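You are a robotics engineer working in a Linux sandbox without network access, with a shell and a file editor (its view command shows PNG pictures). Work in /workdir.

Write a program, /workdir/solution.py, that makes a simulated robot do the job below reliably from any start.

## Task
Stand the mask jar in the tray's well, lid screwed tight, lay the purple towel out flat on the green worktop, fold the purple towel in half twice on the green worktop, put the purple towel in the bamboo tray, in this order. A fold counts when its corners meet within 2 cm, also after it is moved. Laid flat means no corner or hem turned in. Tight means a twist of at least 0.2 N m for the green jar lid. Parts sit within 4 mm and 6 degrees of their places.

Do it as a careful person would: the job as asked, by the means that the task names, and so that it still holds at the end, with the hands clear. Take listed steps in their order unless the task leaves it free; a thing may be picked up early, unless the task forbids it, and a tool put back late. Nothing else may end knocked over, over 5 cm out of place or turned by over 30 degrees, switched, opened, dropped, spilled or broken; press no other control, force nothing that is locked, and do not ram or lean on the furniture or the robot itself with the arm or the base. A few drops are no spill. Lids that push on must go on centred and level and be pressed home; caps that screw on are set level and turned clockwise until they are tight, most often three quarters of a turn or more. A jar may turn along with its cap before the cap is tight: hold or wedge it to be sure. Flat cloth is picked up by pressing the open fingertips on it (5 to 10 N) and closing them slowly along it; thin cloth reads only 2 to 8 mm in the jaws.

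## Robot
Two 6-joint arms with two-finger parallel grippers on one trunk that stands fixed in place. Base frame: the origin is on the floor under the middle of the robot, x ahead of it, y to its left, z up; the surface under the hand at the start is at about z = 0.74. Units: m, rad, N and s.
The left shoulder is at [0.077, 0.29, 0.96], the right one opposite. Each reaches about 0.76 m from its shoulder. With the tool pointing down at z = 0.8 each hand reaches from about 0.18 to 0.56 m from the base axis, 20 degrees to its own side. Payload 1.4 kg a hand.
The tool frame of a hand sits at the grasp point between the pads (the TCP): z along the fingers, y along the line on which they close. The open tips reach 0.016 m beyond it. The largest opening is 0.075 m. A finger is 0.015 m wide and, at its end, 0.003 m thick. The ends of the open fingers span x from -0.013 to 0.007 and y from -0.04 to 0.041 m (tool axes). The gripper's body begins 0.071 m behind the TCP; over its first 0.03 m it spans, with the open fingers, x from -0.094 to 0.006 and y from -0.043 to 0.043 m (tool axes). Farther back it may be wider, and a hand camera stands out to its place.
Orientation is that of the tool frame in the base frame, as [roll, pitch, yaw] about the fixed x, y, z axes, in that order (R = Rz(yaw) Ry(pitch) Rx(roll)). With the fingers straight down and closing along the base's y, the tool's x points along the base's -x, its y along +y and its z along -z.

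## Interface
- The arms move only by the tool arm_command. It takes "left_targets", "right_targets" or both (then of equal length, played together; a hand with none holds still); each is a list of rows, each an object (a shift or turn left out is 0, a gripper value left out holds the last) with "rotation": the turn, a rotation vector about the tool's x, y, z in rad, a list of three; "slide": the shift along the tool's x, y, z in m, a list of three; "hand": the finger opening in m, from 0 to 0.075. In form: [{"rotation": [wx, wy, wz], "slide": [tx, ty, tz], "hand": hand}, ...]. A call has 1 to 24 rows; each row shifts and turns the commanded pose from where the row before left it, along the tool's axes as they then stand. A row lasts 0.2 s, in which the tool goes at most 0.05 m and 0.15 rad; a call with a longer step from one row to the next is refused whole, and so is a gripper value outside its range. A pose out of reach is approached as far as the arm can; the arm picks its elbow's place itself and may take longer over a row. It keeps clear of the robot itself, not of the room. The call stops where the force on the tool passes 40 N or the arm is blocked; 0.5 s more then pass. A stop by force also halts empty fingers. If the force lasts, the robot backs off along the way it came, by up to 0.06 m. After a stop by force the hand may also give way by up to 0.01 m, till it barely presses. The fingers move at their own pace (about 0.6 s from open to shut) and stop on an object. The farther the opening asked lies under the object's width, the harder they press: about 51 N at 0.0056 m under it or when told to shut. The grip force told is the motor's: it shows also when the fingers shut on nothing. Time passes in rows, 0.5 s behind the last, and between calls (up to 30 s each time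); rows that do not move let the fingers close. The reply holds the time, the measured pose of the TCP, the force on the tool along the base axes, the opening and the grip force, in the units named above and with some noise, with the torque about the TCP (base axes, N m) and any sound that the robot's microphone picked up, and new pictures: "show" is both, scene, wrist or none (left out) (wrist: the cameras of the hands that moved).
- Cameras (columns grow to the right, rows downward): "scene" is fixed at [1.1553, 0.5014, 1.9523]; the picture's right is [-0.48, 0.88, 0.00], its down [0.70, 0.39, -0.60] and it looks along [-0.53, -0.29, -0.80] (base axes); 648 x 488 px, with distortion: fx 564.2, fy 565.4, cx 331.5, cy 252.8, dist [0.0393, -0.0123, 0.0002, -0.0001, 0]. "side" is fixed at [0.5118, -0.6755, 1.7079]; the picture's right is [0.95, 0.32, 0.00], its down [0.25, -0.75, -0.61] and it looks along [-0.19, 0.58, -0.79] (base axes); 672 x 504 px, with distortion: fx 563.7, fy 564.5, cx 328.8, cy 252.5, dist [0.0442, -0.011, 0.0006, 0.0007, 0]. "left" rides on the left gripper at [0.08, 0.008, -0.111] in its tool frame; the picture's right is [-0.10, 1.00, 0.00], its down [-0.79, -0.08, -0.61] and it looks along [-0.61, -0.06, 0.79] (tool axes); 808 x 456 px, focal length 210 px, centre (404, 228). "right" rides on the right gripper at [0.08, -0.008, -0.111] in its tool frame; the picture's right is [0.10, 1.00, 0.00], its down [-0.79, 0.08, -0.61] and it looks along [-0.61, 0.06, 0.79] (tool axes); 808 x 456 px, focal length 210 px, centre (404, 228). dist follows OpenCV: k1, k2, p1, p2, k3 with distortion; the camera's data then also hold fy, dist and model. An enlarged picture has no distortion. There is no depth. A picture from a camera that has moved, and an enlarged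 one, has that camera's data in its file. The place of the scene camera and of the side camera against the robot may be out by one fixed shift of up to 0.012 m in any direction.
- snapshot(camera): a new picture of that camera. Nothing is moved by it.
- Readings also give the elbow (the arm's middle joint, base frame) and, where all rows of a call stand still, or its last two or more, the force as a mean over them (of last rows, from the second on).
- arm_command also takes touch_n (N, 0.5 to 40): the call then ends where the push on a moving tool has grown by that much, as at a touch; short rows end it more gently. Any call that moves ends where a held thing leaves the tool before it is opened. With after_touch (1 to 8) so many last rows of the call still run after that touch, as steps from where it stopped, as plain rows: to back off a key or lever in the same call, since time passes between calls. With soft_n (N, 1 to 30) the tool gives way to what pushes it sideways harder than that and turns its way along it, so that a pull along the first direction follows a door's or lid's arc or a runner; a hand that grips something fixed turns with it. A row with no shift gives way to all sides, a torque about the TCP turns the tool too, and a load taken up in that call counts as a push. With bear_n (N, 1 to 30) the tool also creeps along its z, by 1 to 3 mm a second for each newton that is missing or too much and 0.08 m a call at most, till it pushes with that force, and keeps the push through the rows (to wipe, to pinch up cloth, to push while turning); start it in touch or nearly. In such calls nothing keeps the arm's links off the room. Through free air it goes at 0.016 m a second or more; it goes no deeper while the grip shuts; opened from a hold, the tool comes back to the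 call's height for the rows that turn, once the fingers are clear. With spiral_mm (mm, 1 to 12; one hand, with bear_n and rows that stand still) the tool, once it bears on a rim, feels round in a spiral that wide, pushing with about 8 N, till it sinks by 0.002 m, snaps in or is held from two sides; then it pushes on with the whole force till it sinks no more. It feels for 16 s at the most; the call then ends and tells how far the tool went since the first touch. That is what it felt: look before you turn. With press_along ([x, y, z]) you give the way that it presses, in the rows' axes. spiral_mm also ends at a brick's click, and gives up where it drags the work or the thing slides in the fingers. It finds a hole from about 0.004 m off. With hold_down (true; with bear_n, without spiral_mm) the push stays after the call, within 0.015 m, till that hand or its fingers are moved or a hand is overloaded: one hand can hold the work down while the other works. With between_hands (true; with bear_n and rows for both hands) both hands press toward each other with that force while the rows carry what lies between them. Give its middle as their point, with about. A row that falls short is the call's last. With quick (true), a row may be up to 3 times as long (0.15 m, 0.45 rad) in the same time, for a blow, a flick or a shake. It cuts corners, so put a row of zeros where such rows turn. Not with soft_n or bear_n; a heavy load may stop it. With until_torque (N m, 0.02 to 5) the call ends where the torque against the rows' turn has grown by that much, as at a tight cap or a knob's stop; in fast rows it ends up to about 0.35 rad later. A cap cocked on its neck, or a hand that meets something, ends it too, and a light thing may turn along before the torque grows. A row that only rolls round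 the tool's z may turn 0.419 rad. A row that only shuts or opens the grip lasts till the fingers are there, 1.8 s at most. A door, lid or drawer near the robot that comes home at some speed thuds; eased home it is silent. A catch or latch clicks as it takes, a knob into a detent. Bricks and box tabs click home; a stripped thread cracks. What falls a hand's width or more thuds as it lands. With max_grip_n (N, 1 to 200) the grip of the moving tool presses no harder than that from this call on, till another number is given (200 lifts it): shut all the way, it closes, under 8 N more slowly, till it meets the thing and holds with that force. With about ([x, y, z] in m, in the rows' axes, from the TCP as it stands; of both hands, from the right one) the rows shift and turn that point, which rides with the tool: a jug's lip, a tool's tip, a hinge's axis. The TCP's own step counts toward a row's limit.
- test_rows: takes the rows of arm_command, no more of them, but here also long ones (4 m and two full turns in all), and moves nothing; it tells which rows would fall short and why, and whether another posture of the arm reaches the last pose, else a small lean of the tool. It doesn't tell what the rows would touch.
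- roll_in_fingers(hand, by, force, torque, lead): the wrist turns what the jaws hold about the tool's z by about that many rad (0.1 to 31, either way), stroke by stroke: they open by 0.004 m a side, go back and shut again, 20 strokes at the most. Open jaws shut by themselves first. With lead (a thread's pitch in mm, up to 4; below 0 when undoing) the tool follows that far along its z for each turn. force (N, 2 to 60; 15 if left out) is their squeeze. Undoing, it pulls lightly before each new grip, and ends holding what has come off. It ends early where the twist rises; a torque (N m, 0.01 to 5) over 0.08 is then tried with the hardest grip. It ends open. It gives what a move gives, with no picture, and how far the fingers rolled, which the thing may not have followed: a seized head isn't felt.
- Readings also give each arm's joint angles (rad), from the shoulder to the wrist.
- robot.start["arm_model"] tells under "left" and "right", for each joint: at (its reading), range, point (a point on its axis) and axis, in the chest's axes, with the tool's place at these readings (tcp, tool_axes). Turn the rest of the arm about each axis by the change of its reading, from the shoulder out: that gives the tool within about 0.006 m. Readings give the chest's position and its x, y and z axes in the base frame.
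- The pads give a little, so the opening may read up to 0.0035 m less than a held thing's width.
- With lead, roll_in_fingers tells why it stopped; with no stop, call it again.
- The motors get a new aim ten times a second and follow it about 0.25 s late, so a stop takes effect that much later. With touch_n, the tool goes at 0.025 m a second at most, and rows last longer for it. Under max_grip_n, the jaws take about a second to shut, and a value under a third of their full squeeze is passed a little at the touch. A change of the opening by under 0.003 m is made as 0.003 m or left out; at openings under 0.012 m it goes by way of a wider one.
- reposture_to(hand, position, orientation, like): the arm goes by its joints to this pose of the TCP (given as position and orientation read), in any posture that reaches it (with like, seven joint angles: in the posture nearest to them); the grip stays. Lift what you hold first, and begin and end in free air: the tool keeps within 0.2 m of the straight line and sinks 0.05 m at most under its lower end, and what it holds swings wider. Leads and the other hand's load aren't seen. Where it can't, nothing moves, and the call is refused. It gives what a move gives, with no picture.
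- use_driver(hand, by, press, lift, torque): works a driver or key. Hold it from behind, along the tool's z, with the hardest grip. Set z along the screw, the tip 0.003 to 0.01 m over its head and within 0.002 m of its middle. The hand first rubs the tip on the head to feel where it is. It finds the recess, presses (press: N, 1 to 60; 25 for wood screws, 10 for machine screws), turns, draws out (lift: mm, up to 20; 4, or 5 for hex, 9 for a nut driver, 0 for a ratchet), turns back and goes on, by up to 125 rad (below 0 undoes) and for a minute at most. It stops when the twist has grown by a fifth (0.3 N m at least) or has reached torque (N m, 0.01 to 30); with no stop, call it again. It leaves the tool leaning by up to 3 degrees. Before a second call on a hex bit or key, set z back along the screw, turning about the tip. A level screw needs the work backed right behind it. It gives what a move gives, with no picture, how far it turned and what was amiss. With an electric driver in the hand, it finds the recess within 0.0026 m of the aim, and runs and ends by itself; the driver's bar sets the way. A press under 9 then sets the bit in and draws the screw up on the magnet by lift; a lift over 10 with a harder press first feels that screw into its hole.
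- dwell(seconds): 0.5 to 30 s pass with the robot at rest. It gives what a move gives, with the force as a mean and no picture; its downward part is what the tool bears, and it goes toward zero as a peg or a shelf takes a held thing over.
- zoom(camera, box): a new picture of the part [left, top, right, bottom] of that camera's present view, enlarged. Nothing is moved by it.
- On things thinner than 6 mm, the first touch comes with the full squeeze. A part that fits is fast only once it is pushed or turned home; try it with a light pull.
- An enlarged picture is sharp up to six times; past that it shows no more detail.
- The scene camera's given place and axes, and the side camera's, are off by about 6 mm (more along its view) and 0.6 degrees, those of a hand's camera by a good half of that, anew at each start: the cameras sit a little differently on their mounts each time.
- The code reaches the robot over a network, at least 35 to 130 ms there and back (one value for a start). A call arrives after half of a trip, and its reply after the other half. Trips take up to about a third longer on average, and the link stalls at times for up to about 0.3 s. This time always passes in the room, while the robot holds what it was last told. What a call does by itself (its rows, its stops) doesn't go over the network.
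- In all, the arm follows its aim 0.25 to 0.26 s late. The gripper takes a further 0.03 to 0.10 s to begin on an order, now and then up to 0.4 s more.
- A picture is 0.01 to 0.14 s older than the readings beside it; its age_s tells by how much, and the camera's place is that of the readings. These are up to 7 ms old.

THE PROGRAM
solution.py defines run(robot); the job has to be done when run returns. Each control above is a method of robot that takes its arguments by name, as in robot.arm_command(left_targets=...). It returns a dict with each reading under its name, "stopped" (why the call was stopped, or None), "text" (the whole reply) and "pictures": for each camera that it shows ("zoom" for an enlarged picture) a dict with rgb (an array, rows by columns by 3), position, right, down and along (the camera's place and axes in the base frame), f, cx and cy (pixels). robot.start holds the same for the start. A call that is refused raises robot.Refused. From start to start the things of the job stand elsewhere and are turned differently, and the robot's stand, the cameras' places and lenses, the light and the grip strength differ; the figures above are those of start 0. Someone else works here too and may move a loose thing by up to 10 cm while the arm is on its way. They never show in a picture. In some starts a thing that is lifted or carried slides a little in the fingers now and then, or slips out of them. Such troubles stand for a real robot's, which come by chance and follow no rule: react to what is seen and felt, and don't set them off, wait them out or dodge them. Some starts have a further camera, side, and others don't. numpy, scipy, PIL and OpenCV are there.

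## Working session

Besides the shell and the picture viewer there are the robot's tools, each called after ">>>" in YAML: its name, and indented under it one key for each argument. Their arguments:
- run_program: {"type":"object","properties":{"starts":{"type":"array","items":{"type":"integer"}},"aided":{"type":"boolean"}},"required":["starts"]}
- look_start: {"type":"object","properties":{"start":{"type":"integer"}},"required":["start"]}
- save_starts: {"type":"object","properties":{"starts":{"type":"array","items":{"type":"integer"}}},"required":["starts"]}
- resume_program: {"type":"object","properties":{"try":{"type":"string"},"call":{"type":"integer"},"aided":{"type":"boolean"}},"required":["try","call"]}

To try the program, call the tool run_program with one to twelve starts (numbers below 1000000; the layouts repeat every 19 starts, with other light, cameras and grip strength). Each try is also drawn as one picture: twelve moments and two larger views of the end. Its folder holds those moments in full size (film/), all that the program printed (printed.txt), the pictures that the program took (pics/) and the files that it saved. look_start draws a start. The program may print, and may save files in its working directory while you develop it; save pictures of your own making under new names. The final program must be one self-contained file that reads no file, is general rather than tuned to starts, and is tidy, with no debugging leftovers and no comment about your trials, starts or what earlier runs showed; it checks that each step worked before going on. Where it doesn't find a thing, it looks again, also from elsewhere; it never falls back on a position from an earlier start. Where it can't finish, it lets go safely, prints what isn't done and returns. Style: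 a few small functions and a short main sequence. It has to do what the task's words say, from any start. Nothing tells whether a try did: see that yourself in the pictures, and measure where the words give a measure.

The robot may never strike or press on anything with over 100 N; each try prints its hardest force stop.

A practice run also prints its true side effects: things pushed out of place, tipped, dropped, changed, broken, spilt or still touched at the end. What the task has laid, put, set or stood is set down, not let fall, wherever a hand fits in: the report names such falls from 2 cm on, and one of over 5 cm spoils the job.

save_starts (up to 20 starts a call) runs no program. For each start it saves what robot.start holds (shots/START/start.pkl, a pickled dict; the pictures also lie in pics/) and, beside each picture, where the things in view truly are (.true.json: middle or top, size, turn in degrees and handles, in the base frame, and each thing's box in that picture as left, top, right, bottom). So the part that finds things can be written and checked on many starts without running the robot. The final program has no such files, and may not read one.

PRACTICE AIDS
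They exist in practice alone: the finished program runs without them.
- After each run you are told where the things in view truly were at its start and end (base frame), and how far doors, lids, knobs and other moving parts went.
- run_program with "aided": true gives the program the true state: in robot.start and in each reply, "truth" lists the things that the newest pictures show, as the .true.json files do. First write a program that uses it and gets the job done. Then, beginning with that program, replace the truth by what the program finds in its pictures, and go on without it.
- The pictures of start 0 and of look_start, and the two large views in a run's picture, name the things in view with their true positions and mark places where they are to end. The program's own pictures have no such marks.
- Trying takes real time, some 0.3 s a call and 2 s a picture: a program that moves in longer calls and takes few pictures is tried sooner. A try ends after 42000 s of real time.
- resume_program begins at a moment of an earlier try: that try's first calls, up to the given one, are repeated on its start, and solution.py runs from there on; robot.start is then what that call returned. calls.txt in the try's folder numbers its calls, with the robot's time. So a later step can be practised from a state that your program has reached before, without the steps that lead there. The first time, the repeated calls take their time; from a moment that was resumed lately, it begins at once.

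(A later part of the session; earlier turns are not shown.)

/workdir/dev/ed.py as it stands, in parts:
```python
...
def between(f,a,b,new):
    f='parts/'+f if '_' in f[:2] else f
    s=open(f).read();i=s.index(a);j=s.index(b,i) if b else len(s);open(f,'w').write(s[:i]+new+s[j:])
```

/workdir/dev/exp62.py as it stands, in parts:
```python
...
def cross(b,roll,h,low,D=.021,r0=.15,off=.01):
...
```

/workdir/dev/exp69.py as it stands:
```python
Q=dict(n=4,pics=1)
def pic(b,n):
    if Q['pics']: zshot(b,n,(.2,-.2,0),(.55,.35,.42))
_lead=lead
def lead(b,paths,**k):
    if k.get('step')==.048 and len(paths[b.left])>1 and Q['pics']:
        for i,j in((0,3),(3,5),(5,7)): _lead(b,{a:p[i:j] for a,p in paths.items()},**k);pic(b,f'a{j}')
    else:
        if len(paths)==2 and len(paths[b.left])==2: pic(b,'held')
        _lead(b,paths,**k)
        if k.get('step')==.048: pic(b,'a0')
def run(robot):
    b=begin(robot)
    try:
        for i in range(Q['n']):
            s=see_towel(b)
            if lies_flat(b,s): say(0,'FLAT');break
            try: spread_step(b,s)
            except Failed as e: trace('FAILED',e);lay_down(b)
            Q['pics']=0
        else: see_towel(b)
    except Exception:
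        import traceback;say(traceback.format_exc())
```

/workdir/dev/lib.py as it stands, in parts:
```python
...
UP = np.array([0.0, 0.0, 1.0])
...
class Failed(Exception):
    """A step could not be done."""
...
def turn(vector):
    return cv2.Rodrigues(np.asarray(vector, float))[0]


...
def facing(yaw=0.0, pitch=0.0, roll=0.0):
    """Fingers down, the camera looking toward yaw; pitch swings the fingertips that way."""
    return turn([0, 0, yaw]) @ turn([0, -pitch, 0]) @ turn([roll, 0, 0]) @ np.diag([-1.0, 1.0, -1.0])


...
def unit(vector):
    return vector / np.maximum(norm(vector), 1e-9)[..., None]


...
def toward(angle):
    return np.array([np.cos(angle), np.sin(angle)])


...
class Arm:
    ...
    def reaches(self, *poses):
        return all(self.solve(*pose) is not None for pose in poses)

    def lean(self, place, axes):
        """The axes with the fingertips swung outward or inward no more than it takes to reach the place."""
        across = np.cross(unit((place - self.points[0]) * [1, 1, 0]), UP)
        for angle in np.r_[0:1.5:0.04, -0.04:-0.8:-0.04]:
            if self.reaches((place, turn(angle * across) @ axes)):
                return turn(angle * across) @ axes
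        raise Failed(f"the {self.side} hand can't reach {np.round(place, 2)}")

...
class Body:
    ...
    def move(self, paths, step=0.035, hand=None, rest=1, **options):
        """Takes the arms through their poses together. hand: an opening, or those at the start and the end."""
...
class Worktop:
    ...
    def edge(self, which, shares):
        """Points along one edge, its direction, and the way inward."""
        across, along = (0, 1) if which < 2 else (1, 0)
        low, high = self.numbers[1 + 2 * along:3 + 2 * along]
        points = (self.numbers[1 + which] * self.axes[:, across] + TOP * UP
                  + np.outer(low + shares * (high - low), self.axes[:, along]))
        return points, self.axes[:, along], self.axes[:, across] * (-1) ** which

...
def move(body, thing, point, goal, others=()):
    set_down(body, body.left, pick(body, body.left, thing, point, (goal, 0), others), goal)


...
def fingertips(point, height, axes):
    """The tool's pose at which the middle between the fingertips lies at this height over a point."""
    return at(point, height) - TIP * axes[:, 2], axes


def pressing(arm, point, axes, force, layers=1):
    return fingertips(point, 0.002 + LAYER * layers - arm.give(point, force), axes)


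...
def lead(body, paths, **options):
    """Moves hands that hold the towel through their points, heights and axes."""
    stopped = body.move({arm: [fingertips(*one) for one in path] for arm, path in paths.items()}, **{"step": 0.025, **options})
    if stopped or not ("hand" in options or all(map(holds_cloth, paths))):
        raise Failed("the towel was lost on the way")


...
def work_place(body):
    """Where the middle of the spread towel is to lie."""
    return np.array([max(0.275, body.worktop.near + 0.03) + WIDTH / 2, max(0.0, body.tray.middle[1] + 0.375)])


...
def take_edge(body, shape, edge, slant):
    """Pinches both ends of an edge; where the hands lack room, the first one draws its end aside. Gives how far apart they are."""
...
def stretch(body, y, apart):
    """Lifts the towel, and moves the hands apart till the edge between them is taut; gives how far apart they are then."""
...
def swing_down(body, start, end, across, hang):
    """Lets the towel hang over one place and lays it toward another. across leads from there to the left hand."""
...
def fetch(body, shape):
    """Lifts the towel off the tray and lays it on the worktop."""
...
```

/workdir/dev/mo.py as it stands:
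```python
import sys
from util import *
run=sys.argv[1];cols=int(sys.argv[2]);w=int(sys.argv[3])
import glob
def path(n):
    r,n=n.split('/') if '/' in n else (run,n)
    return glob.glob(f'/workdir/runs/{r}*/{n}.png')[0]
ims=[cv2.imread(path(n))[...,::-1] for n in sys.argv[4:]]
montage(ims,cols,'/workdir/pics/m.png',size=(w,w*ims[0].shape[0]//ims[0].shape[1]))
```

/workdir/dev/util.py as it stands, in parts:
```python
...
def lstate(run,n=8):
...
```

>>> resume_program:
  try: "093_start93"
  call: 516
  aided: true

```text
start 93: the program ran to its end; ended at 1269 s after 97 calls; force stops 0; side effects: none; picture: runs/095_start93/film.png
truly, at the start (base frame, m): mask jar middle [0.545, 0.267, 0.764], turned -86.0 degrees; green jar lid middle [0.253, 0.324, 0.747], turned 68.0 degrees; purple towel middle [0.439, 0.132, 0.765], its own corners [[0.364, 0.059, 0.743], [0.528, 0.044, 0.743], [0.533, 0.218, 0.766], [0.354, 0.078, 0.773]], 26% lying open; green worktop top [0.435, 0.038, 0.74], turned -90.0 degrees; tray top [0.301, -0.298, 0.745], turned -90.0 degrees; compact lid middle [0.305, 0.62, 0.814], turned to -0.0 degrees (shut 0.0, open 115.0); blush compact middle [0.305, 0.62, 0.805], turned -90.0 degrees; tester wipe middle [0.404, 0.567, 0.804], its own corners [[0.373, 0.6, 0.803], [0.375, 0.54, 0.803], [0.435, 0.534, 0.803], [0.433, 0.594, 0.803]], 100% lying open; stray mascara middle [0.395, 0.68, 0.86], turned 0.0 degrees; bamboo tray middle [0.337, -0.298, 0.753], turned -90.0 degrees; tester brush middle [0.338, 0.737, 0.808], turned 86.0 degrees; tester brush middle [0.338, 0.777, 0.808], turned 86.0 degrees; glass cloth middle [0.538, 0.638, 0.803], its own corners [[0.459, 0.71, 0.804], [0.467, 0.562, 0.803],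 [0.614, 0.567, 0.803], [0.606, 0.715, 0.803]], 100% lying open
truly, at the end (base frame, m): mask jar middle [0.47, -0.304, 0.769], turned 88.0 degrees; green jar lid middle [0.47, -0.304, 0.791], turned 66.0 degrees; purple towel middle [0.404, 0.04, 0.744], its own corners [[0.253, 0.237, 0.746], [0.528, 0.26, 0.751], [0.537, -0.068, 0.749], [0.276, -0.126, 0.759]], 91% lying open; green worktop top [0.435, 0.038, 0.74], turned -90.0 degrees; tray top [0.3, -0.3, 0.745], turned -91.0 degrees; bamboo tray middle [0.337, -0.301, 0.753], turned -91.0 degrees; tester wipe middle [0.404, 0.567, 0.804], its own corners [[0.373, 0.6, 0.803], [0.375, 0.54, 0.803], [0.435, 0.534, 0.803], [0.433, 0.594, 0.803]], 100% lying open; compact lid middle [0.305, 0.62, 0.814], turned to -0.0 degrees (shut 0.0, open 115.0); pink scent flask middle [0.275, -0.583, 0.774], turned -85.0 degrees; blush compact middle [0.305, 0.62, 0.805], turned -90.0 degrees; atomiser pump middle [0.425, -0.603, 0.782], turned -90.0 degrees; stray mascara middle [0.395, 0.68, 0.86], turned 0.0 degrees; purple scent flask middle [0.291, -0.653, 0.774], turned -87.0 degrees; atomiser pump middle [0.425, -0.653, 0.782], turned -90.0 degrees; pump holder middle [0.425, -0.653, 0.769], turned -90.0 degrees; atomiser pump middle [0.425, -0.703, 0.782], turned -90.0 degrees
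truly, parts that move: compact lid turns from 0 (shut) to 115 (open) degrees: -0 at the start, -0 to -0 on the way, -0 at the end
```

```bash
cd /workdir/dev; sed -E 's/\[\[.*\]\] open/open/' ../runs/095_start93/dev.txt | cut -c1-200; python3 mo.py 095_start93 3 480 held a0 a3 a5 a7 $(cd ../runs/095_start93; ls o*.png | sed 's/.png//' | tail -n +3)
```

```text
from /workdir/runs/093_start93/state_516.pkl
519 shape 0.610 open 0.61 top 24
519 edge 0.27 1.50 -1.00 -0.09153
519 grip [301.7 -94.2] 0.52
522 pinch l [309 -98 21] [-0.0 -0.03 0.52] Fz 7.8 gap 4.0
526 shape 0.098 open 0.37 top 70
526 grip [509.5 -68.6] 0.34
530 pinch r [512 -61 23] [0.22 0.11 0.34] Fz 7.9 gap 4.3
532 held open 0.37 top 67 gaps 3.6 4.3
536 stretch 0.21 0.03088 0.004 0.0043
538 a0 open 0.11 top 469 gaps 3.6 4.3
540 a3 open 0.17 top 383 gaps 3.6 4.3
542 a5 open 0.39 top 285 gaps 3.6 4.3
544 a7 open 0.72 top 57 gaps 3.6 4.3
549 shape 0.736 open 0.73 top 35
549 edge 0.35 -0.01044 -1.00 -0.30
549 grip [321.9 162.9] -0.40
552 pinch l [328 163 20] [-0.0 -0.01 -0.4] Fz 3.4 gap 4.0
552 grip [ 322.2 -115.2] 0.30
555 pinch r [323 -113 23] [0.01 0.01 0.3] Fz 6.2 gap 4.3
563 stretch 0.36 0.0233 0.004 0.0043
  ! 565 arm_command ['left hand out of reach, approached as far as the arm can: row 14 (row 14: joint 4 at its end (1 is at the shoulder); short by 0.004 m and 0.035 rad)']
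565 FAILED the towel was lost on the way
576 shape 0.488 open 0.49 top 60
576 edge 0.36 -0.11 1.00 -0.02366
576 grip [605.3 200.6] -0.12
579 pinch l [626 196 20] [0.49 -0.07 -0.12] Fz 7.6 gap 4.3
579 grip [572.6 -96.9] -0.10
582 pinch r [591 -86 22] [0.5 -0.0 -0.13] Fz 7.9 gap 6.1
588 stretch 0.34 0.01924 0.0043 0.0058
595 shape 0.915 open 0.91 top 21
595 edge 0.40 0.02466 -1.00 -0.26
595 grip [347.7 -78.7] 0.14
598 pinch r [350 -79 21] [0.0 0.01 0.15] Fz 7.7 gap 6.5
598 grip [338.9 246.8] -0.15
601 pinch l [340 240 19] [0.0 -0.03 -0.14] Fz 4.7 gap 4.3
606 stretch 0.35 0.02203 0.0043 0.0061
613 shape 0.915 open 0.91 top 21
```

View /workdir/pics/m.png

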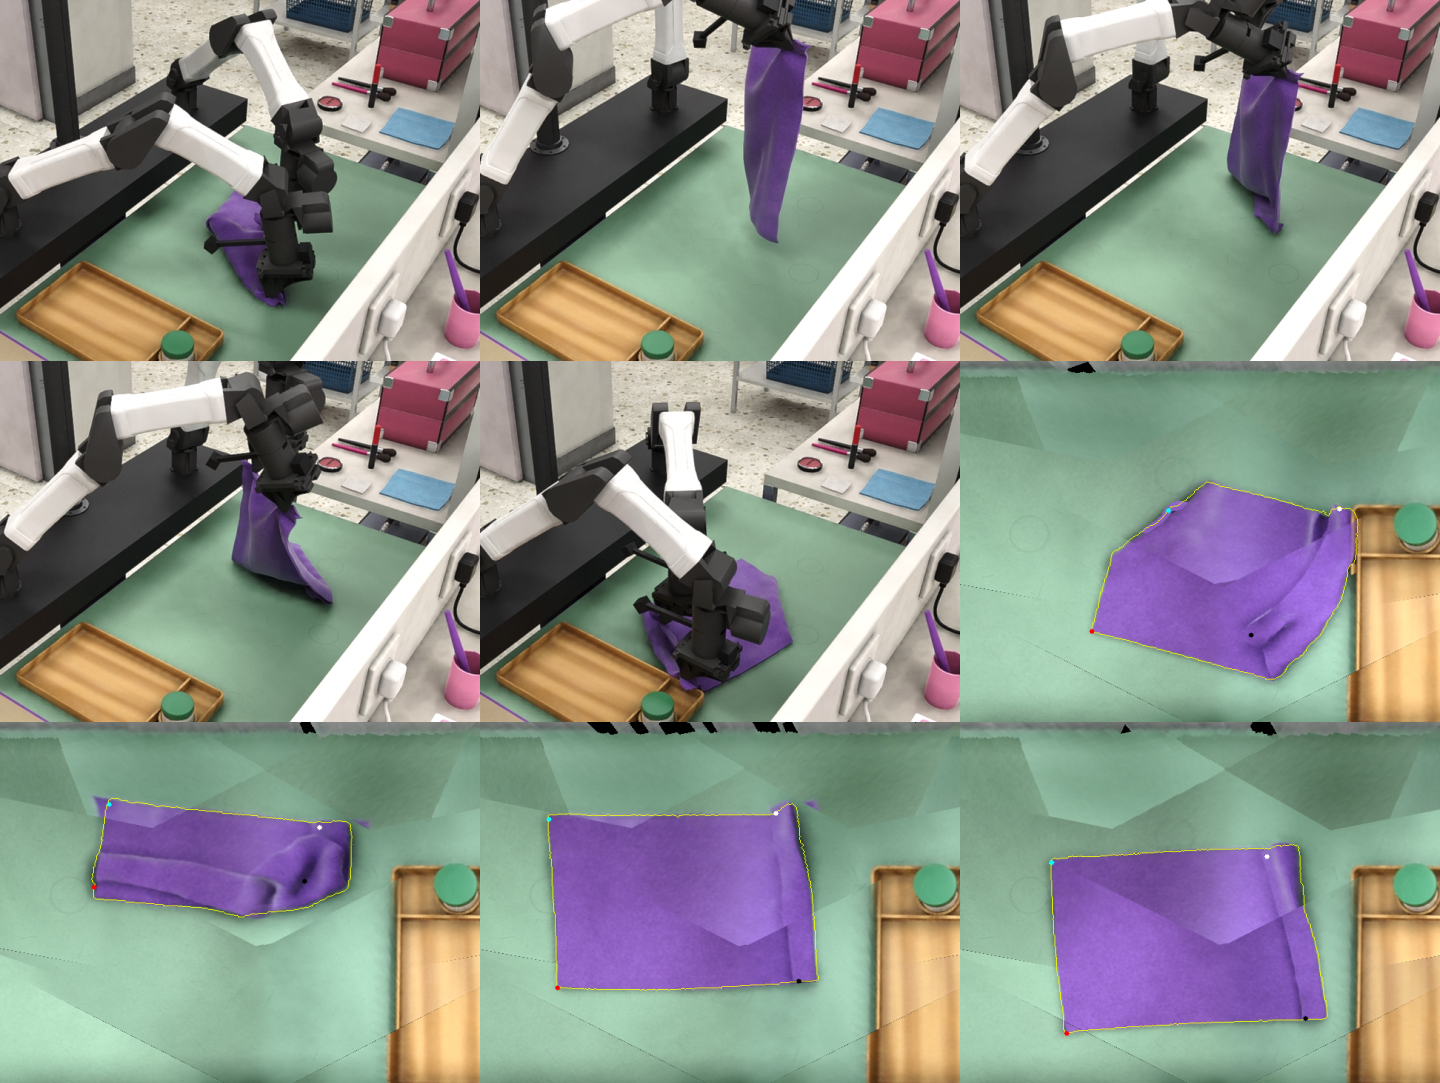

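```bash
cd /workdir/dev; cat > /tmp/e.py <<'EOF'
from ed import *
A='parts/a_motion.py';E='parts/e_towel.py'
between(A,"        across = np.cross(unit((place - self.points[0])","        raise Failed(f\"the {self.side} hand can't",'''        out = unit((place - self.points[0]) * [1, 1, 0])
        for angle in np.r_[0:1.7:0.04, -0.04:-0.8:-0.04]:
            if self.reaches((place + 0.012 * angle * out, swung := turn(angle * np.cross(out, UP)) @ axes), (place, swung)):
                return swung
''')
between(E,"SWING = np","\n\n\nclass Shape",'''LAYING = [(0, 1.06), (0.02, 0.95), (0.25, 0.84), (0.5, 0.65), (0.75, 0.38),
          (1, 0.07)]            # the hands' way in laying the towel out, as shares of their travel and of the hanging length''')
between(E,"def swing_down(","def fetch(",'''def lay_along(body, start, end, hang, across, stroke):
    """Lets the towel hang over one place and lays it toward another. across leads from these to the left hand.
    As they open, the fingers stroke the corners flat, outward and by stroke."""
    for steps in LAYING[:1], LAYING[1:]:
        lead(body, {arm: [(start + by * (end - start) + arm.sign * across, share * hang, facing()) for by, share in steps]
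                    for arm in body.arms}, step=0.04, rest=3)
    body.move({arm: [pressing(arm, end + arm.sign * across, facing(), 3)] for arm in body.arms}, step=0.01)
    body.move({arm: [pressing(arm, end + arm.sign * 1.15 * across + stroke, facing(), 3)] for arm in body.arms},
              step=0.005, hand=(0.004, 0.06))


def lay_out(body, shape, edge):
    """Lifts the towel by an edge and lays it down, drawing it on a little so that nothing stays tucked under."""
    x, y = work_place(body)
    half = stretch(body, y, take_edge(body, shape, edge, edge.slant * (0.22 < edge.length < 0.31))) / 2
    if half < 0.135:
        leftward = edge.side * edge.slant > 0
        start, end = np.c_[[0.39, 0.39], (y - 0.25, min(0.29, y + 0.22)) if leftward else (0.34, y - 0.15)]
        lay_along(body, start, end, 0.39, half * toward(edge.slant + np.pi / 2), 0.025 * unit(end - start))
    else:
        start, end = np.c_[(x - 0.155, x + 0.17) if edge.side > 0 else (0.65, x - 0.125), [y, y]]
        lay_along(body, start, end, 0.26, np.array([0, half]), 0)


''')
EOF
PYTHONPATH=. python3 /tmp/e.py; sed -i 's/((0,3),(3,5),(5,7))/((0,2),(2,3),(3,5))/' exp69.py; python3 build.py harness.py exp69.py; python3 - <<'EOF'
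from util import *
from lib import *
for run in('093_start93','093_start92','093_start96'):
  b=lstate(run,9);o=[]
  for a,p,h in((b.right,(.475,.275),.413),(b.right,(.475,.275),.37),(b.left,(.31,.405),.413),(b.right,(.49,.24),0),(b.right,(.65,-.03),.276),(b.left,(.65,.2),.276),(b.left,(.31,-.16),.413),(b.left,(.475,-.16),.413),(b.right,(.31,-.29),.413),(b.left,(.257,.25),.276),(b.right,(.62,-.06),-.01)):
    try: F=a.lean(*fingertips(p,h,facing()));o.append(round(float(np.arccos(-F[2,2])),2))
    except Failed: o.append(None)
  print(o)
EOF
```

```text
[None, 1.6, 0.6, 0.96, 1.08, 0.88, 0.92, 1.24, 0.6, 0.04, 0.56]
[None, 1.56, 0.6, 0.96, 1.08, 0.88, 0.92, 1.24, 0.64, 0.04, 0.56]
[1.64, 1.52, 0.6, 0.88, 1.0, 0.92, 0.92, 1.28, 0.6, 0.08, 0.48]
```

```bash
cd /workdir/dev; wc -l parts/*.py; cat parts/a_motion.py
```

```text
  300 parts/a_motion.py
  353 parts/b_vision.py
  150 parts/c_things.py
  409 parts/d_jar.py
  305 parts/e_towel.py
  215 parts/f_fold.py
    4 parts/z_trace.py
 1736 total
"""Close the mask jar and stand it in the tray's well; spread the towel, fold it twice and lay it in the tray."""
from contextlib import suppress
from functools import cached_property
from itertools import combinations

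import cv2
import numpy as np
from scipy import ndimage
from scipy.optimize import least_squares
from scipy.spatial.transform import Rotation

TOP = 0.74                      # height of the worktop
BAR = 0.15                      # how far forward the robot's own frame reaches
TIP = 0.016                     # how far the fingertips reach beyond the TCP
OPEN = 0.075
JOINTS = [0, 1, 3, 4, 5, 6]     # the readings that belong to real joints
STRAIGHTEST = 0.55              # the least elbow reading that is used
UP = np.array([0.0, 0.0, 1.0])
CORNERS = np.array([[-1, -1], [1, -1], [1, 1], [-1, 1]])        # near right, far right, far left, near left
CAMERA = np.array([0.08, 0.0, -0.111])      # in the tool's axes, like the corners of the gripper's body, camera and wrist
HAND = np.array([[x, side * y, z] for side in (-1, 1) for x, y, z in (
    (-0.096, 0.05, -0.07), (-0.096, 0.05, -0.11), (0.1, 0.03, -0.098), (0.1, 0.03, -0.13), (-0.08, 0.03, -0.24))])


class Failed(Exception):
    """A step could not be done."""


# ---------------------------------------------------------------- geometry

def turn(vector):
    return cv2.Rodrigues(np.asarray(vector, float))[0]


def turn_between(first, second):
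    return Rotation.from_matrix(second @ first.T).as_rotvec()


def facing(yaw=0.0, pitch=0.0, roll=0.0):
    """Fingers down, the camera looking toward yaw; pitch swings the fingertips that way."""
    return turn([0, 0, yaw]) @ turn([0, -pitch, 0]) @ turn([roll, 0, 0]) @ np.diag([-1.0, 1.0, -1.0])


def at(point, height):
    """The place that lies by height over the worktop at a point of it."""
    return np.array([point[0], point[1], TOP + height])


def norm(vector):
    return np.linalg.norm(vector, axis=-1)


def unit(vector):
    return vector / np.maximum(norm(vector), 1e-9)[..., None]


def heading(vector):
    return np.arctan2(vector[1], vector[0])


def toward(angle):
    return np.array([np.cos(angle), np.sin(angle)])


def wrap(angle):
    return (angle + np.pi) % (2 * np.pi) - np.pi


def shifted(pose, shift):
    return pose[0] + shift, pose[1]


def backed_off(pose, by):
    return shifted(pose, -by * pose[1][:, 2])


def raised(pose, height):
    return shifted(pose, max(0, TOP + height - pose[0][2]) * UP)


def in_front(pose):
    """The pose, moved out to where the hand can turn clear of the robot's frame."""
    return shifted(pose, [max(0, BAR + 0.12 - pose[0][0]), 0, 0])


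def square_up(matrix):
    u, _, v = np.linalg.svd(matrix)
    return u @ v


# ---------------------------------------------------------------- arms

class Arm:
    """One arm's kinematics, with the errors of its readings: joint zeros, base place and tilt, camera mount."""

    def __init__(self, side, start):
        model = start["arm_model"][side]
        chest = np.array(start["chest position"])
        self.side, self.sign = side, 1 if side == "left" else -1
        self.zero = np.array(model["at"])[JOINTS]
        self.limits = np.array(model["range"])[JOINTS]
        self.points = np.array(model["point"])[JOINTS] + chest
        self.axes = unit(np.array(model["axis"])[JOINTS])
        self.tool = np.array(model["tcp"]) + chest, square_up(np.array(model["tool_axes"]).T)
        self.errors = np.zeros(17)
        self.read(start)
        self.aim, self.lost, self.load = self.measured, False, None

    def read(self, reply):
        self.reply = reply
        self.joints = np.array(reply[self.side + "_joint angles"])[JOINTS]
        self.measured = (np.array(reply[self.side + "_position"]),
                         Rotation.from_euler("xyz", reply[self.side + "_orientation"]).as_matrix())
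        self.gap = reply[self.side + "_finger_gap"]

    def chain(self, joints):
        axes, shift, points, ways = np.eye(3), np.zeros(3), [], []
        for point, axis, angle in zip(self.points, self.axes, joints - self.zero):
            points.append(axes @ point + shift)
            ways.append(axes @ axis)
            step = turn(axis * angle)
            shift, axes = shift + axes @ (point - step @ point), axes @ step
        return axes @ self.tool[0] + shift, axes @ self.tool[1], np.array(points), np.array(ways)

    def corrected(self, joints, place, axes, errors, mount=False):
        """Where a frame that rides on the hand truly is, given where it was read."""
        read, true = self.chain(joints), self.chain(joints + errors[:6])
        place, axes = read[1].T @ (place - read[0]), read[1].T @ axes
        if mount:
            place, axes = place + errors[11:14], turn(errors[14:17]) @ axes
        tilt = turn([*errors[9:11], 0])
        place = true[0] + true[1] @ place - self.points[0]
        return self.points[0] + errors[6:9] + tilt @ place, tilt @ true[1] @ axes

    @property
    def pose(self):
        return self.corrected(self.joints, *self.measured, self.errors)

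    def solve(self, place, axes):
        """The joint readings at which the tool truly has this pose, or None where it is out of reach."""
        tilt = turn([*self.errors[9:11], 0])
        place, axes = self.points[0] + tilt.T @ (place - self.points[0] - self.errors[6:9]), tilt.T @ axes
        wrist = place - 0.044 * axes[:, 0] - 0.186 * axes[:, 2] - self.points[0]
        swing = heading(wrist)
        x, y, z = (turn([0, 0, -swing]) @ axes).T
        joints = np.array([-self.sign * swing, 0.5, 1.5, 1.0 - np.arctan2(z[0], -z[2]),
                           np.pi / 2 - self.sign * np.arcsin(z[1]), self.sign * np.arctan2(-x[1], y[1])])
        for _ in range(30):
            now, now_axes, points, ways = self.chain(joints)
            miss = np.r_[place - now, turn_between(now_axes, axes)]
            if norm(miss) < 1e-5:
                joints = joints - self.errors[:6]
                inside = (joints > self.limits[:, 0] + 0.04) & (joints < self.limits[:, 1] - 0.04)
                return joints if inside.all() and joints[2] > STRAIGHTEST else None
            slope = np.c_[np.cross(ways, now - points), ways].T
            step = np.linalg.solve(slope.T @ slope + 1e-6 * np.eye(6), slope.T @ miss)
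            joints = joints + step * min(1.0, 0.4 / abs(step).max())
        return None

    def reaches(self, *poses):
        return all(self.solve(*pose) is not None for pose in poses)

    def lean(self, place, axes):
        """The axes with the fingertips swung outward or inward no more than it takes to reach the place."""
        out = unit((place - self.points[0]) * [1, 1, 0])
        for angle in np.r_[0:1.7:0.04, -0.04:-0.8:-0.04]:
            if self.reaches((place + 0.012 * angle * out, swung := turn(angle * np.cross(out, UP)) @ axes), (place, swung)):
                return swung
        raise Failed(f"the {self.side} hand can't reach {np.round(place, 2)}")

    def command(self, pose):
        """What the arm has to be told for the tool to take a true pose."""
        return self.chain(self.solve(pose[0], self.lean(*pose)))[:2]

    @property
    def aimed(self):
        return self.corrected(self.joints, *self.aim, self.errors)

    def give(self, place, force):
        """How far below a surface the soft arm has to be aimed to press on it with this force."""
        return force * norm(np.array(place[:2]) - self.points[1, :2]) ** 2 / 60


def blend(first, second, share):
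    return first[0] + share * (second[0] - first[0]), turn(share * turn_between(first[1], second[1])) @ first[1]


def fill_in(paths, step, swing):
    """The arms' paths with poses put between, so that they keep pace and go by no more than step and swing at a time."""
    poses = {arm: [path[0]] for arm, path in paths.items()}
    for goals in zip(*paths.values()):
        legs = {arm: (poses[arm][-1], goal) for arm, goal in zip(paths, goals)}
        count = max(max(norm(goal[0] - last[0]) / step, norm(turn_between(last[1], goal[1])) / swing) for last, goal in legs.values())
        count = int(np.ceil(count - 0.01))
        for arm, leg in legs.items():
            poses[arm] += [blend(*leg, (i + 1) / count) for i in range(count)]
    return poses


def rows_through(poses):
    return [{"slide": ((goal[0] - place) @ axes).tolist(), "rotation": (turn_between(axes, goal[1]) @ axes).tolist()}
            for (place, axes), goal in zip(poses, poses[1:])]


class Body:
    """The robot, moved in true poses, and what it knows of the job."""

    def __init__(self, robot):
        self.robot, self.reply = robot, robot.start
        self.left, self.right = self.arms = Arm("left", robot.start), Arm("right", robot.start)
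        self.worktop, self.tray, self.views = None, None, []
        self.troubled = False       # whether the last step went wrong
        self.tight = False          # whether the lid has been screwed tight
        self.tried = []             # for each time the towel was laid out: how much of it lay open, and the edge taken
        self.folds = 0
        self.closed = np.pi         # the way that the folded towel's closed long side looks

    def other(self, arm):
        return self.right if arm is self.left else self.left

    def take(self, reply):
        self.reply = reply
        for arm in self.arms:
            arm.read(reply)
        return reply

    def send(self, rows, **options):
        """Plays rows for one or both arms; gives why they were cut short, or None."""
        for first in range(0, max(map(len, rows.values())), 24):
            targets = {arm.side + "_targets": part[first:first + 24] for arm, part in rows.items()}
            try:
                reply = self.take(self.robot.arm_command(**targets, **options))
                stopped = reply["stopped"] or "approached as far as" in reply["text"]
            except self.robot.Refused as refusal:
                stopped = str(refusal)
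            if stopped:
                for arm in self.arms:
                    arm.aim, arm.lost = arm.measured, True
                return stopped
        return None

    def move(self, paths, step=0.035, hand=None, rest=1, **options):
        """Takes the arms through their poses together. hand: an opening, or those at the start and the end."""
        paths = fill_in({arm: [arm.aimed, *path] for arm, path in paths.items()}, step, step / 0.27)
        paths = fill_in({arm: [arm.aim, *map(arm.command, path[1:])] for arm, path in paths.items()}, 0.049, 0.147)
        rows = {arm: rows_through(path) for arm, path in paths.items()}
        for arm, part in rows.items():
            arm.aim = paths[arm][-1]
            if hand is not None:
                for row, opening in zip(part, np.linspace(*np.broadcast_to(hand, 2), len(part) + 1)[1:]):
                    row["hand"] = float(opening)
        return self.send({arm: part + [{}] * rest for arm, part in rows.items()}, **options)

    def go(self, arm, *poses, **options):
        return self.move({arm: poses}, **options)

    def grip(self, arms, opening, force=200):
        return self.send({arm: [{"hand": opening}] for arm in arms}, max_grip_n=force)

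    def settle(self, arm, *poses):
        """Goes through the poses, each time making up for how far the soft arm stayed off the one before."""
        for place, axes in poses:
            aimed, now = arm.aimed, arm.pose
            if self.go(arm, (place + aimed[0] - now[0], aimed[1] @ now[1].T @ axes), step=0.02, rest=2):
                raise Failed(f"the {arm.side} hand met something")

    def travel(self, goals, height=0.14, **options):
        """Takes the hands up to a height, across, and down to their goals."""
        for arm in goals:
            if arm.lost:
                self.renew_aim(arm)
        ways = {arm: [raised(arm.aimed, 0.07), in_front(raised(arm.aimed, height)), in_front(raised(goal, height)),
                      raised(goal, 0.07), goal] for arm, goal in goals.items()}
        if self.move(ways, **options):
            raise Failed("a hand was stopped on its way")

    def renew_aim(self, arm):
        """After a stop the commanded pose isn't known exactly: this takes the hand into free air and sets it anew."""
        self.go(arm, in_front(raised(arm.aimed, 0.09)))
        angles = Rotation.from_matrix(arm.aim[1]).as_euler("xyz")
        try:
            self.take(self.robot.reposture_to(hand=arm.side, position=arm.aim[0].tolist(), orientation=angles.tolist(),
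                                              like=self.reply[arm.side + "_joint angles"]))
            arm.lost = False
        except self.robot.Refused:
            arm.aim = arm.measured

    def fits(self, arm, *poses):
        """Whether the arm reaches the poses with its hand clear of the furniture, the tray and the robot itself."""
        corners = np.concatenate([place + HAND @ axes.T - TOP * UP for place, axes in poses])
        x, y, height = corners.T
        beyond = np.maximum(y - self.worktop.left, self.worktop.right - y)
        needed = np.select([x > self.worktop.far - 0.01, beyond > 0.12, beyond > 0, norm(corners[:, :2] - self.tray.well) < 0.065,
                            self.tray.outside(corners[:, :2]) < 0.02], [np.inf, 0.2, 0.09, 0.07, 0.038], 0.012)
        if (height < needed).any() or not arm.reaches(*poses):
            return False
        if x.min() > BAR + 0.03 and min(norm(pose[0] - self.other(arm).pose[0]) for pose in poses) > 0.25:
            return True
        rows = rows_through([arm.aim, *map(arm.command, [in_front(poses[0]), *poses])])
        return "short" not in self.robot.test_rows(**{arm.side + "_targets": rows})["text"]
```

```bash
cd /workdir/dev; cat parts/e_towel.py
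```

```text
# ---------------------------------------------------------------- seeing and pinching the towel

LENGTH, WIDTH = 0.435, 0.275
STRIP, PACKET = np.array([0.143, 0.445]), np.array([0.145, 0.228])     # what the towel covers when folded once and twice
HOLLOW = np.array([0.261, 0.18])                                       # the inside of the tray's big compartment
LAYER = 0.003                   # how much higher the pressed fingertips stay for each layer of cloth
LAYING = [(0, 1.06), (0.02, 0.95), (0.25, 0.84), (0.5, 0.65), (0.75, 0.38),
          (1, 0.07)]            # the hands' way in laying the towel out, as shares of their travel and of the hanging length


class Shape:
    """The part of the worktop that the towel covers, as some views show it."""

    def __init__(self, body, views, height=0.004, grid=Grid(cell=0.0015)):
        towel = sum(grid.warp(view, is_towel(view) & view.clear, height) for view in views)
        bare = sum(grid.warp(view, is_worktop(view) | is_tray(view), height) for view in views)
        mask = (towel > 0.5) & (towel > 2.5 * bare - 0.5) & (body.worktop.room(grid.points) > 0.006)
        self.grid, self.mask = grid, ndimage.binary_fill_holes(largest(ndimage.binary_opening(mask)))
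        self.doubt = 4 * towel * bare / np.maximum(towel + bare, 1) ** 2
        self.points = grid.points[self.mask]
        self.outline = grid.points[self.mask & ~ndimage.binary_erosion(self.mask)]
        self.share = len(self.points) * grid.cell ** 2 / (LENGTH * WIDTH)
        if len(self.points) < 100:
            raise Failed("the towel was not found")

    def tip(self, way):
        """The point that lies farthest along a way."""
        reach = self.points @ toward(way)
        return self.points[(reach > reach.max() - 0.001) & (norm(self.points - self.points[reach.argmax()]) < 0.02)].mean(0)

    def bulk(self, tip, radius=0.05):
        """How wide the band round a tip is on which the views disagree: the thicker the cloth lies, the wider."""
        return self.doubt[norm(self.grid.points - tip) < radius].sum() * self.grid.cell ** 2 / (2 * radius)

    def size(self):
        return np.sort(norm(np.diff(box_round(self.outline)[:3], axis=0)))

    def wedge(self, tip, radius=0.05):
        """The way from a tip into the cloth, and half the angle that the cloth fills there."""
        points = self.points[norm(self.points - tip) < radius]
        return heading(points.mean(0) - tip), len(points) * (self.grid.cell / radius) ** 2

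    def inside(self, point, margin):
        """The nearest point that lies well within the cloth."""
        depth = ndimage.distance_transform_edt(self.mask) * self.grid.cell
        points = self.grid.points[depth >= min(margin, depth.max())]
        return points[norm(points - point).argmin()]

    def rectangle(self, size):
        """The corners and the turn of the rectangle of this size whose sides best follow the outline."""
        fits = []
        for angle in np.radians(np.arange(-90, 90, 2)):
            axes = turn([0, 0, angle])[:2, :2]
            local = self.outline @ axes
            for corner in CORNERS:
                middle = corner * (np.percentile(corner * local, 95, axis=0) - np.divide(size, 2))
                beyond = (abs(local - middle) - np.divide(size, 2)).max(1)
                score = np.exp(-(beyond / 0.012) ** 2).mean() - 2 * (beyond > 0.02).mean()
                fits.append((score, (middle + CORNERS * size / 2) @ axes.T, angle))
        return max(fits, key=lambda fit: fit[0])[1:]

    def corner(self, way, near=0.035, far=0.1):
        """Where the two edges that run toward the tip along a way would meet."""
        tip = self.tip(way)
        offsets = self.outline - tip
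        ring, side = (norm(offsets) > near) & (norm(offsets) < far), offsets @ toward(way + np.pi / 2) > 0
        normals, levels = [], []
        for points in self.outline[ring & side], self.outline[ring & ~side]:
            if len(points) < 10:
                return tip + 0.03 * toward(way)
            normals.append(np.linalg.svd(points - points.mean(0), full_matrices=False)[2][1])
            levels.append(normals[-1] @ points.mean(0))
        return np.linalg.lstsq(normals, levels, rcond=0.2)[0] if abs(np.dot(*normals)) < 0.5 else tip + 0.03 * toward(way)

    def survey(self):
        """For the towel spread out: its turn, its four tips, and how much is missing at each."""
        ideal, angle = self.rectangle((WIDTH, LENGTH))
        ways = angle + np.arctan2(*CORNERS.T[::-1])
        tips = np.array([self.tip(way) for way in ways])
        blunt = np.array([(self.corner(way) - tip) @ toward(way) for way, tip in zip(ways, tips)])
        return angle, ideal, tips, np.maximum(blunt, norm(ideal - tips) - 0.025)


def see_towel(body, height=0.004):
    look_round(body)
    shape = Shape(body, body.views, height)
    trace("shape", shape, body.views)
    return shape


def holds_cloth(arm):
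    return arm.gap > 0.0015


def postures(body, arm, points, yaw, slack=0.0, pitch=0.0):
    """The axes with which the hand can work at points of the worktop; first those nearest to a yaw and a pitch."""
    tries = [(abs(lean - pitch) + 0.8 * abs(swing), lean, yaw + swing) for lean in np.arange(-0.6, 0.81, 0.1)
             for swing in np.arange(-slack, slack + 0.01, 0.15)]
    for _, pitch, yaw in sorted(tries):
        axes = facing(yaw, pitch)
        if body.fits(arm, *((at(point + by * toward(outward(arm, point)), height), axes)
                            for point in np.reshape(points, (-1, 2)) for by, height in ((0.01, 0.05), (0, 0.018)))):
            yield axes


def reaching(body, arm, points, yaw, slack=0.0, pitch=0.0):
    return choose(postures(body, arm, points, yaw, slack, pitch), "reach the towel")


def fingertips(point, height, axes):
    """The tool's pose at which the middle between the fingertips lies at this height over a point."""
    return at(point, height) - TIP * axes[:, 2], axes


def pressing(arm, point, axes, force, layers=1):
    return fingertips(point, 0.002 + LAYER * layers - arm.give(point, force), axes)


def press_on(body, spots, opening, force, layers=1):
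    """Presses the open fingertips on the cloth at each hand's point and axes."""
    height = 0.002 + LAYER * layers
    body.travel({arm: fingertips(point, height + 0.025, axes) for arm, (point, axes) in spots.items()}, 0.1, hand=opening, rest=0)
    if body.move({arm: [fingertips(point, height + 0.012, axes), pressing(arm, point, axes, force, layers)]
                  for arm, (point, axes) in spots.items()}, step=0.015):
        raise Failed("a hand was stopped over the towel")


def shut_on(body, arms):
    body.grip(arms, 0, 30)
    trace("pinch", *arms)
    if not all(map(holds_cloth, arms)):
        raise Failed("the fingers missed the towel")


def pinch(body, spots, opening, force, layers=1):
    press_on(body, spots, opening, force, layers)
    shut_on(body, spots)


def lead(body, paths, **options):
    """Moves hands that hold the towel through their points, heights and axes."""
    stopped = body.move({arm: [fingertips(*one) for one in path] for arm, path in paths.items()}, **{"step": 0.025, **options})
    if stopped or not ("hand" in options or all(map(holds_cloth, paths))):
        raise Failed("the towel was lost on the way")


def lay_down(body):
    """After a mishap: lays down what the hands still hold of the towel, and opens them."""
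    for arm in body.arms:
        if arm.lost:
            body.renew_aim(arm)
    holding = [arm for arm in body.arms if holds_cloth(arm) and arm.gap < 0.025 and arm.pose[0][2] > TOP + 0.04]
    if holding:
        middle = work_place(body)
        body.move({arm: [raised(arm.aimed, 0.05), fingertips(middle + [0.03, arm.sign * 0.13], 0.12, facing()),
                         fingertips(middle + [0.08, arm.sign * 0.16], 0.015, facing())] for arm in holding}, step=0.025)
    body.grip(body.arms, OPEN)
    rest(body)


# ---------------------------------------------------------------- spreading the towel

def work_place(body):
    """Where the middle of the spread towel is to lie."""
    return np.array([max(0.275, body.worktop.near + 0.03) + WIDTH / 2, max(0.0, body.tray.middle[1] + 0.375)])


class Edge:
    """Two tips that are taken for the ends of one of the towel's edges. The hand from across the worktop takes the first."""

    def __init__(self, body, shape, tips):
        self.middle, self.length = np.mean(tips, axis=0), norm(tips[0] - tips[1])
        first = body.left if self.middle[1] < work_place(body)[1] else body.right
        self.tips = dict(zip((first, body.other(first)), sorted(tips, key=lambda tip: norm(tip - first.points[0, :2]))))
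        self.angle = wrap(heading(self.tips[body.left] - self.tips[body.right]) - np.pi / 2)
        self.side = np.sign((self.middle - shape.points.mean(0)) @ toward(self.angle))      # 1: far edge, -1: near edge
        self.kind = self.side if self.length > 0.31 else 0
        self.slant = 0.9 * np.sign(self.angle - 0.2)        # how the hands are turned if they lay the towel out by a short edge


def likely_edge(body, shape):
    """The straight edge with the cleanest corners; one that has just failed to open the towel gives way to others."""
    tips = []
    for tip in sorted(map(shape.tip, np.radians(np.arange(0, 360, 15))), key=lambda tip: shape.wedge(tip)[1]):
        if all(norm(tip - other) > 0.04 for other, _ in tips):
            tips.append((tip, 5 * abs(shape.wedge(tip, 0.025)[1] - 1.05) + 1.4 * np.log(shape.bulk(tip) + 0.002)))
    costs = {}
    for ends, flaws in (zip(*pair) for pair in combinations(tips, 2)):
        edge = Edge(body, shape, ends)
        excess = edge.length - (LENGTH if edge.kind else WIDTH) - 0.005
        crooked = norm(np.linspace(*ends, 20)[:, None] - shape.outline).min(1).mean()
        repeats = sum(kind == edge.kind and abs(share - shape.share) < 0.06 for share, kind in body.tried[-4:])
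        gain = abs(edge.kind) * (12 * max(0, shape.share - 0.6) - 0.3 * edge.side)
        costs[edge] = sum(flaws) + max(-14 * excess, 290 * excess) + 55 * crooked + 2.5 * repeats - gain
    return choose(sorted(costs, key=costs.get), "take the towel")


def grip_spot(body, shape, arm, tip, side, slant):
    """Where, and with which axes, a hand pinches a tip as an end of the far (1) or near (-1) edge."""
    inward, half = shape.wedge(tip)
    swing = arm.sign * side * min(half, 0.9)
    point = tip + 0.037 * toward(inward + 0.44 * swing)
    trace("grip", point, wrap(inward + swing + arm.sign * np.pi / 2 - slant))
    return point, reaching(body, arm, point, wrap(inward + swing + arm.sign * np.pi / 2 - slant), slack=1.8)


def slide(body, shape, point, shift):
    """Presses on the towel near a point and slides it by a shift."""
    point, layers = shape.inside(point, 0.035), 1 / max(shape.share, 0.3)
    arm = body.left if (point + shift / 2)[1] > 0 else body.right
    axes = reaching(body, arm, [point, point + shift], outward(arm, point), slack=0.6)
    press_on(body, {arm: (point, axes)}, 0.05, 6, layers)
    body.go(arm, *(pressing(arm, one, axes, 6, layers) for one in np.linspace(point, point + shift, 5)), step=0.02)
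    trace("slid", point, shift, arm)


def take_edge(body, shape, edge, slant):
    """Pinches both ends of an edge; where the hands lack room, the first one draws its end aside. Gives how far apart they are."""
    (first, tip), (second, other) = edge.tips.items()
    point, axes = grip_spot(body, shape, first, tip, edge.side, slant)
    pinch(body, {first: (point, axes)}, 0.045, 8)
    if first.sign * (point - other)[1] < 0.22:
        aside = first.sign * toward(np.clip(edge.angle, -0.5, 0.5) + np.pi / 2)
        point = np.clip(other + aside * (edge.length - 0.025 if edge.length > 0.22 else 0.34), [0.3, -1], [0.53, 1])
        lead(body, {first: [(first.aimed[0][:2], 0.04, axes), (point, 0.04, facing())]})
        body.travel({second: (at(other + [0, second.sign * 0.05], 0.18), facing())}, rest=2)
        way, shape = shape.wedge(other)[0] + np.pi, Shape(body, [look(body, second)], grid=Grid(other - 0.17, other + 0.17, 0.0015))
        other = shape.tip(way)
        trace("shape", shape, [look(body, second)])
    other, axes = grip_spot(body, shape, second, other, edge.side, slant)
    pinch(body, {second: (other, axes)}, 0.045, 8)
    return norm(point - other)


def stretch(body, y, apart):
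    """Lifts the towel, and moves the hands apart till the edge between them is taut; gives how far apart they are then."""
    apart = np.clip(apart - 0.04, 0.17, 0.38)
    lead(body, {arm: [(arm.aimed[0][:2], 0.06, arm.aimed[1]), ([0.42, y + arm.sign * apart / 2], 0.2, facing())] for arm in body.arms})
    for apart in np.arange(apart, 0.42, 0.02):
        lead(body, {arm: [([0.4, y + arm.sign * apart / 2], 0.29, facing())] for arm in body.arms}, rest=2)
        lag = sum(arm.sign * (arm.aimed[0] - arm.pose[0])[1] for arm in body.arms)
        if lag > 0.018:
            break
    trace("stretch", apart, lag, body.left.gap, body.right.gap)
    return apart - lag + 0.008


def lay_along(body, start, end, hang, across, stroke):
    """Lets the towel hang over one place and lays it toward another. across leads from these to the left hand.
    As they open, the fingers stroke the corners flat, outward and by stroke."""
    for steps in LAYING[:1], LAYING[1:]:
        lead(body, {arm: [(start + by * (end - start) + arm.sign * across, share * hang, facing()) for by, share in steps]
                    for arm in body.arms}, step=0.04, rest=3)
    body.move({arm: [pressing(arm, end + arm.sign * across, facing(), 3)] for arm in body.arms}, step=0.01)
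    body.move({arm: [pressing(arm, end + arm.sign * 1.15 * across + stroke, facing(), 3)] for arm in body.arms},
              step=0.005, hand=(0.004, 0.06))


def lay_out(body, shape, edge):
    """Lifts the towel by an edge and lays it down, drawing it on a little so that nothing stays tucked under."""
    x, y = work_place(body)
    half = stretch(body, y, take_edge(body, shape, edge, edge.slant * (0.22 < edge.length < 0.31))) / 2
    if half < 0.135:
        leftward = edge.side * edge.slant > 0
        start, end = np.c_[[0.39, 0.39], (y - 0.25, min(0.29, y + 0.22)) if leftward else (0.34, y - 0.15)]
        lay_along(body, start, end, 0.39, half * toward(edge.slant + np.pi / 2), 0.025 * unit(end - start))
    else:
        start, end = np.c_[(x - 0.155, x + 0.17) if edge.side > 0 else (0.65, x - 0.125), [y, y]]
        lay_along(body, start, end, 0.26, np.array([0, half]), 0)


def fetch(body, shape):
    """Lifts the towel off the tray and lays it on the worktop."""
    arm, place = body.right, work_place(body)
    point = shape.inside(place - [0.1, 0], 0.03)
    pinch(body, {arm: (point, reaching(body, arm, point, 0, slack=1.2))}, 0.045, 8, layers=4)
    lead(body, {arm: [(point, 0.1, facing()), (point + [0.03, 0], 0.36, facing()), (place - [0.05, 0], 0.3, facing()),
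                      (place + [-0.03, 0.1], 0.04, facing(0.8, 0.4))]})
    body.grip([arm], OPEN)


def lies_flat(body, shape):
    """Whether the towel lies where it is to be folded, with no corner or hem turned in."""
    if shape.share < 0.995 - 0.005 * min(3, sum(share > 0.97 for share, _ in body.tried)):
        return False
    angle, ideal, _, missing = shape.survey()
    trace("survey", angle, missing, ideal.mean(0) - work_place(body))
    return missing.max() < 0.011 and abs(angle) < 0.2 and norm(ideal.mean(0) - work_place(body) - [0.025, 0]) < 0.055


def spread_step(body, shape):
    """Takes the step that brings the towel nearer to lying flat. A heap is first taken by its two far tips."""
    if (body.tray.outside(shape.points) < 0).mean() > 0.15:
        return fetch(body, shape)
    heap = shape.share < 0.45 and not body.tried
    edge = Edge(body, shape, [shape.tip(np.pi / 4), shape.tip(-np.pi / 4)]) if heap else likely_edge(body, shape)
    beyond = max(norm(tip - arm.points[0, :2]) for arm, tip in edge.tips.items()) - 0.595
    trace("edge", edge.length, edge.angle, edge.side, beyond)
    if beyond > 0:
        point = edge.middle + 0.05 * unit(shape.points.mean(0) - edge.middle)
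        return slide(body, shape, point, min(beyond + 0.05, 0.2) * unit([0.25, 0] - edge.middle))
    body.tried.append((shape.share, edge.kind))
    return lay_out(body, shape, edge)
```

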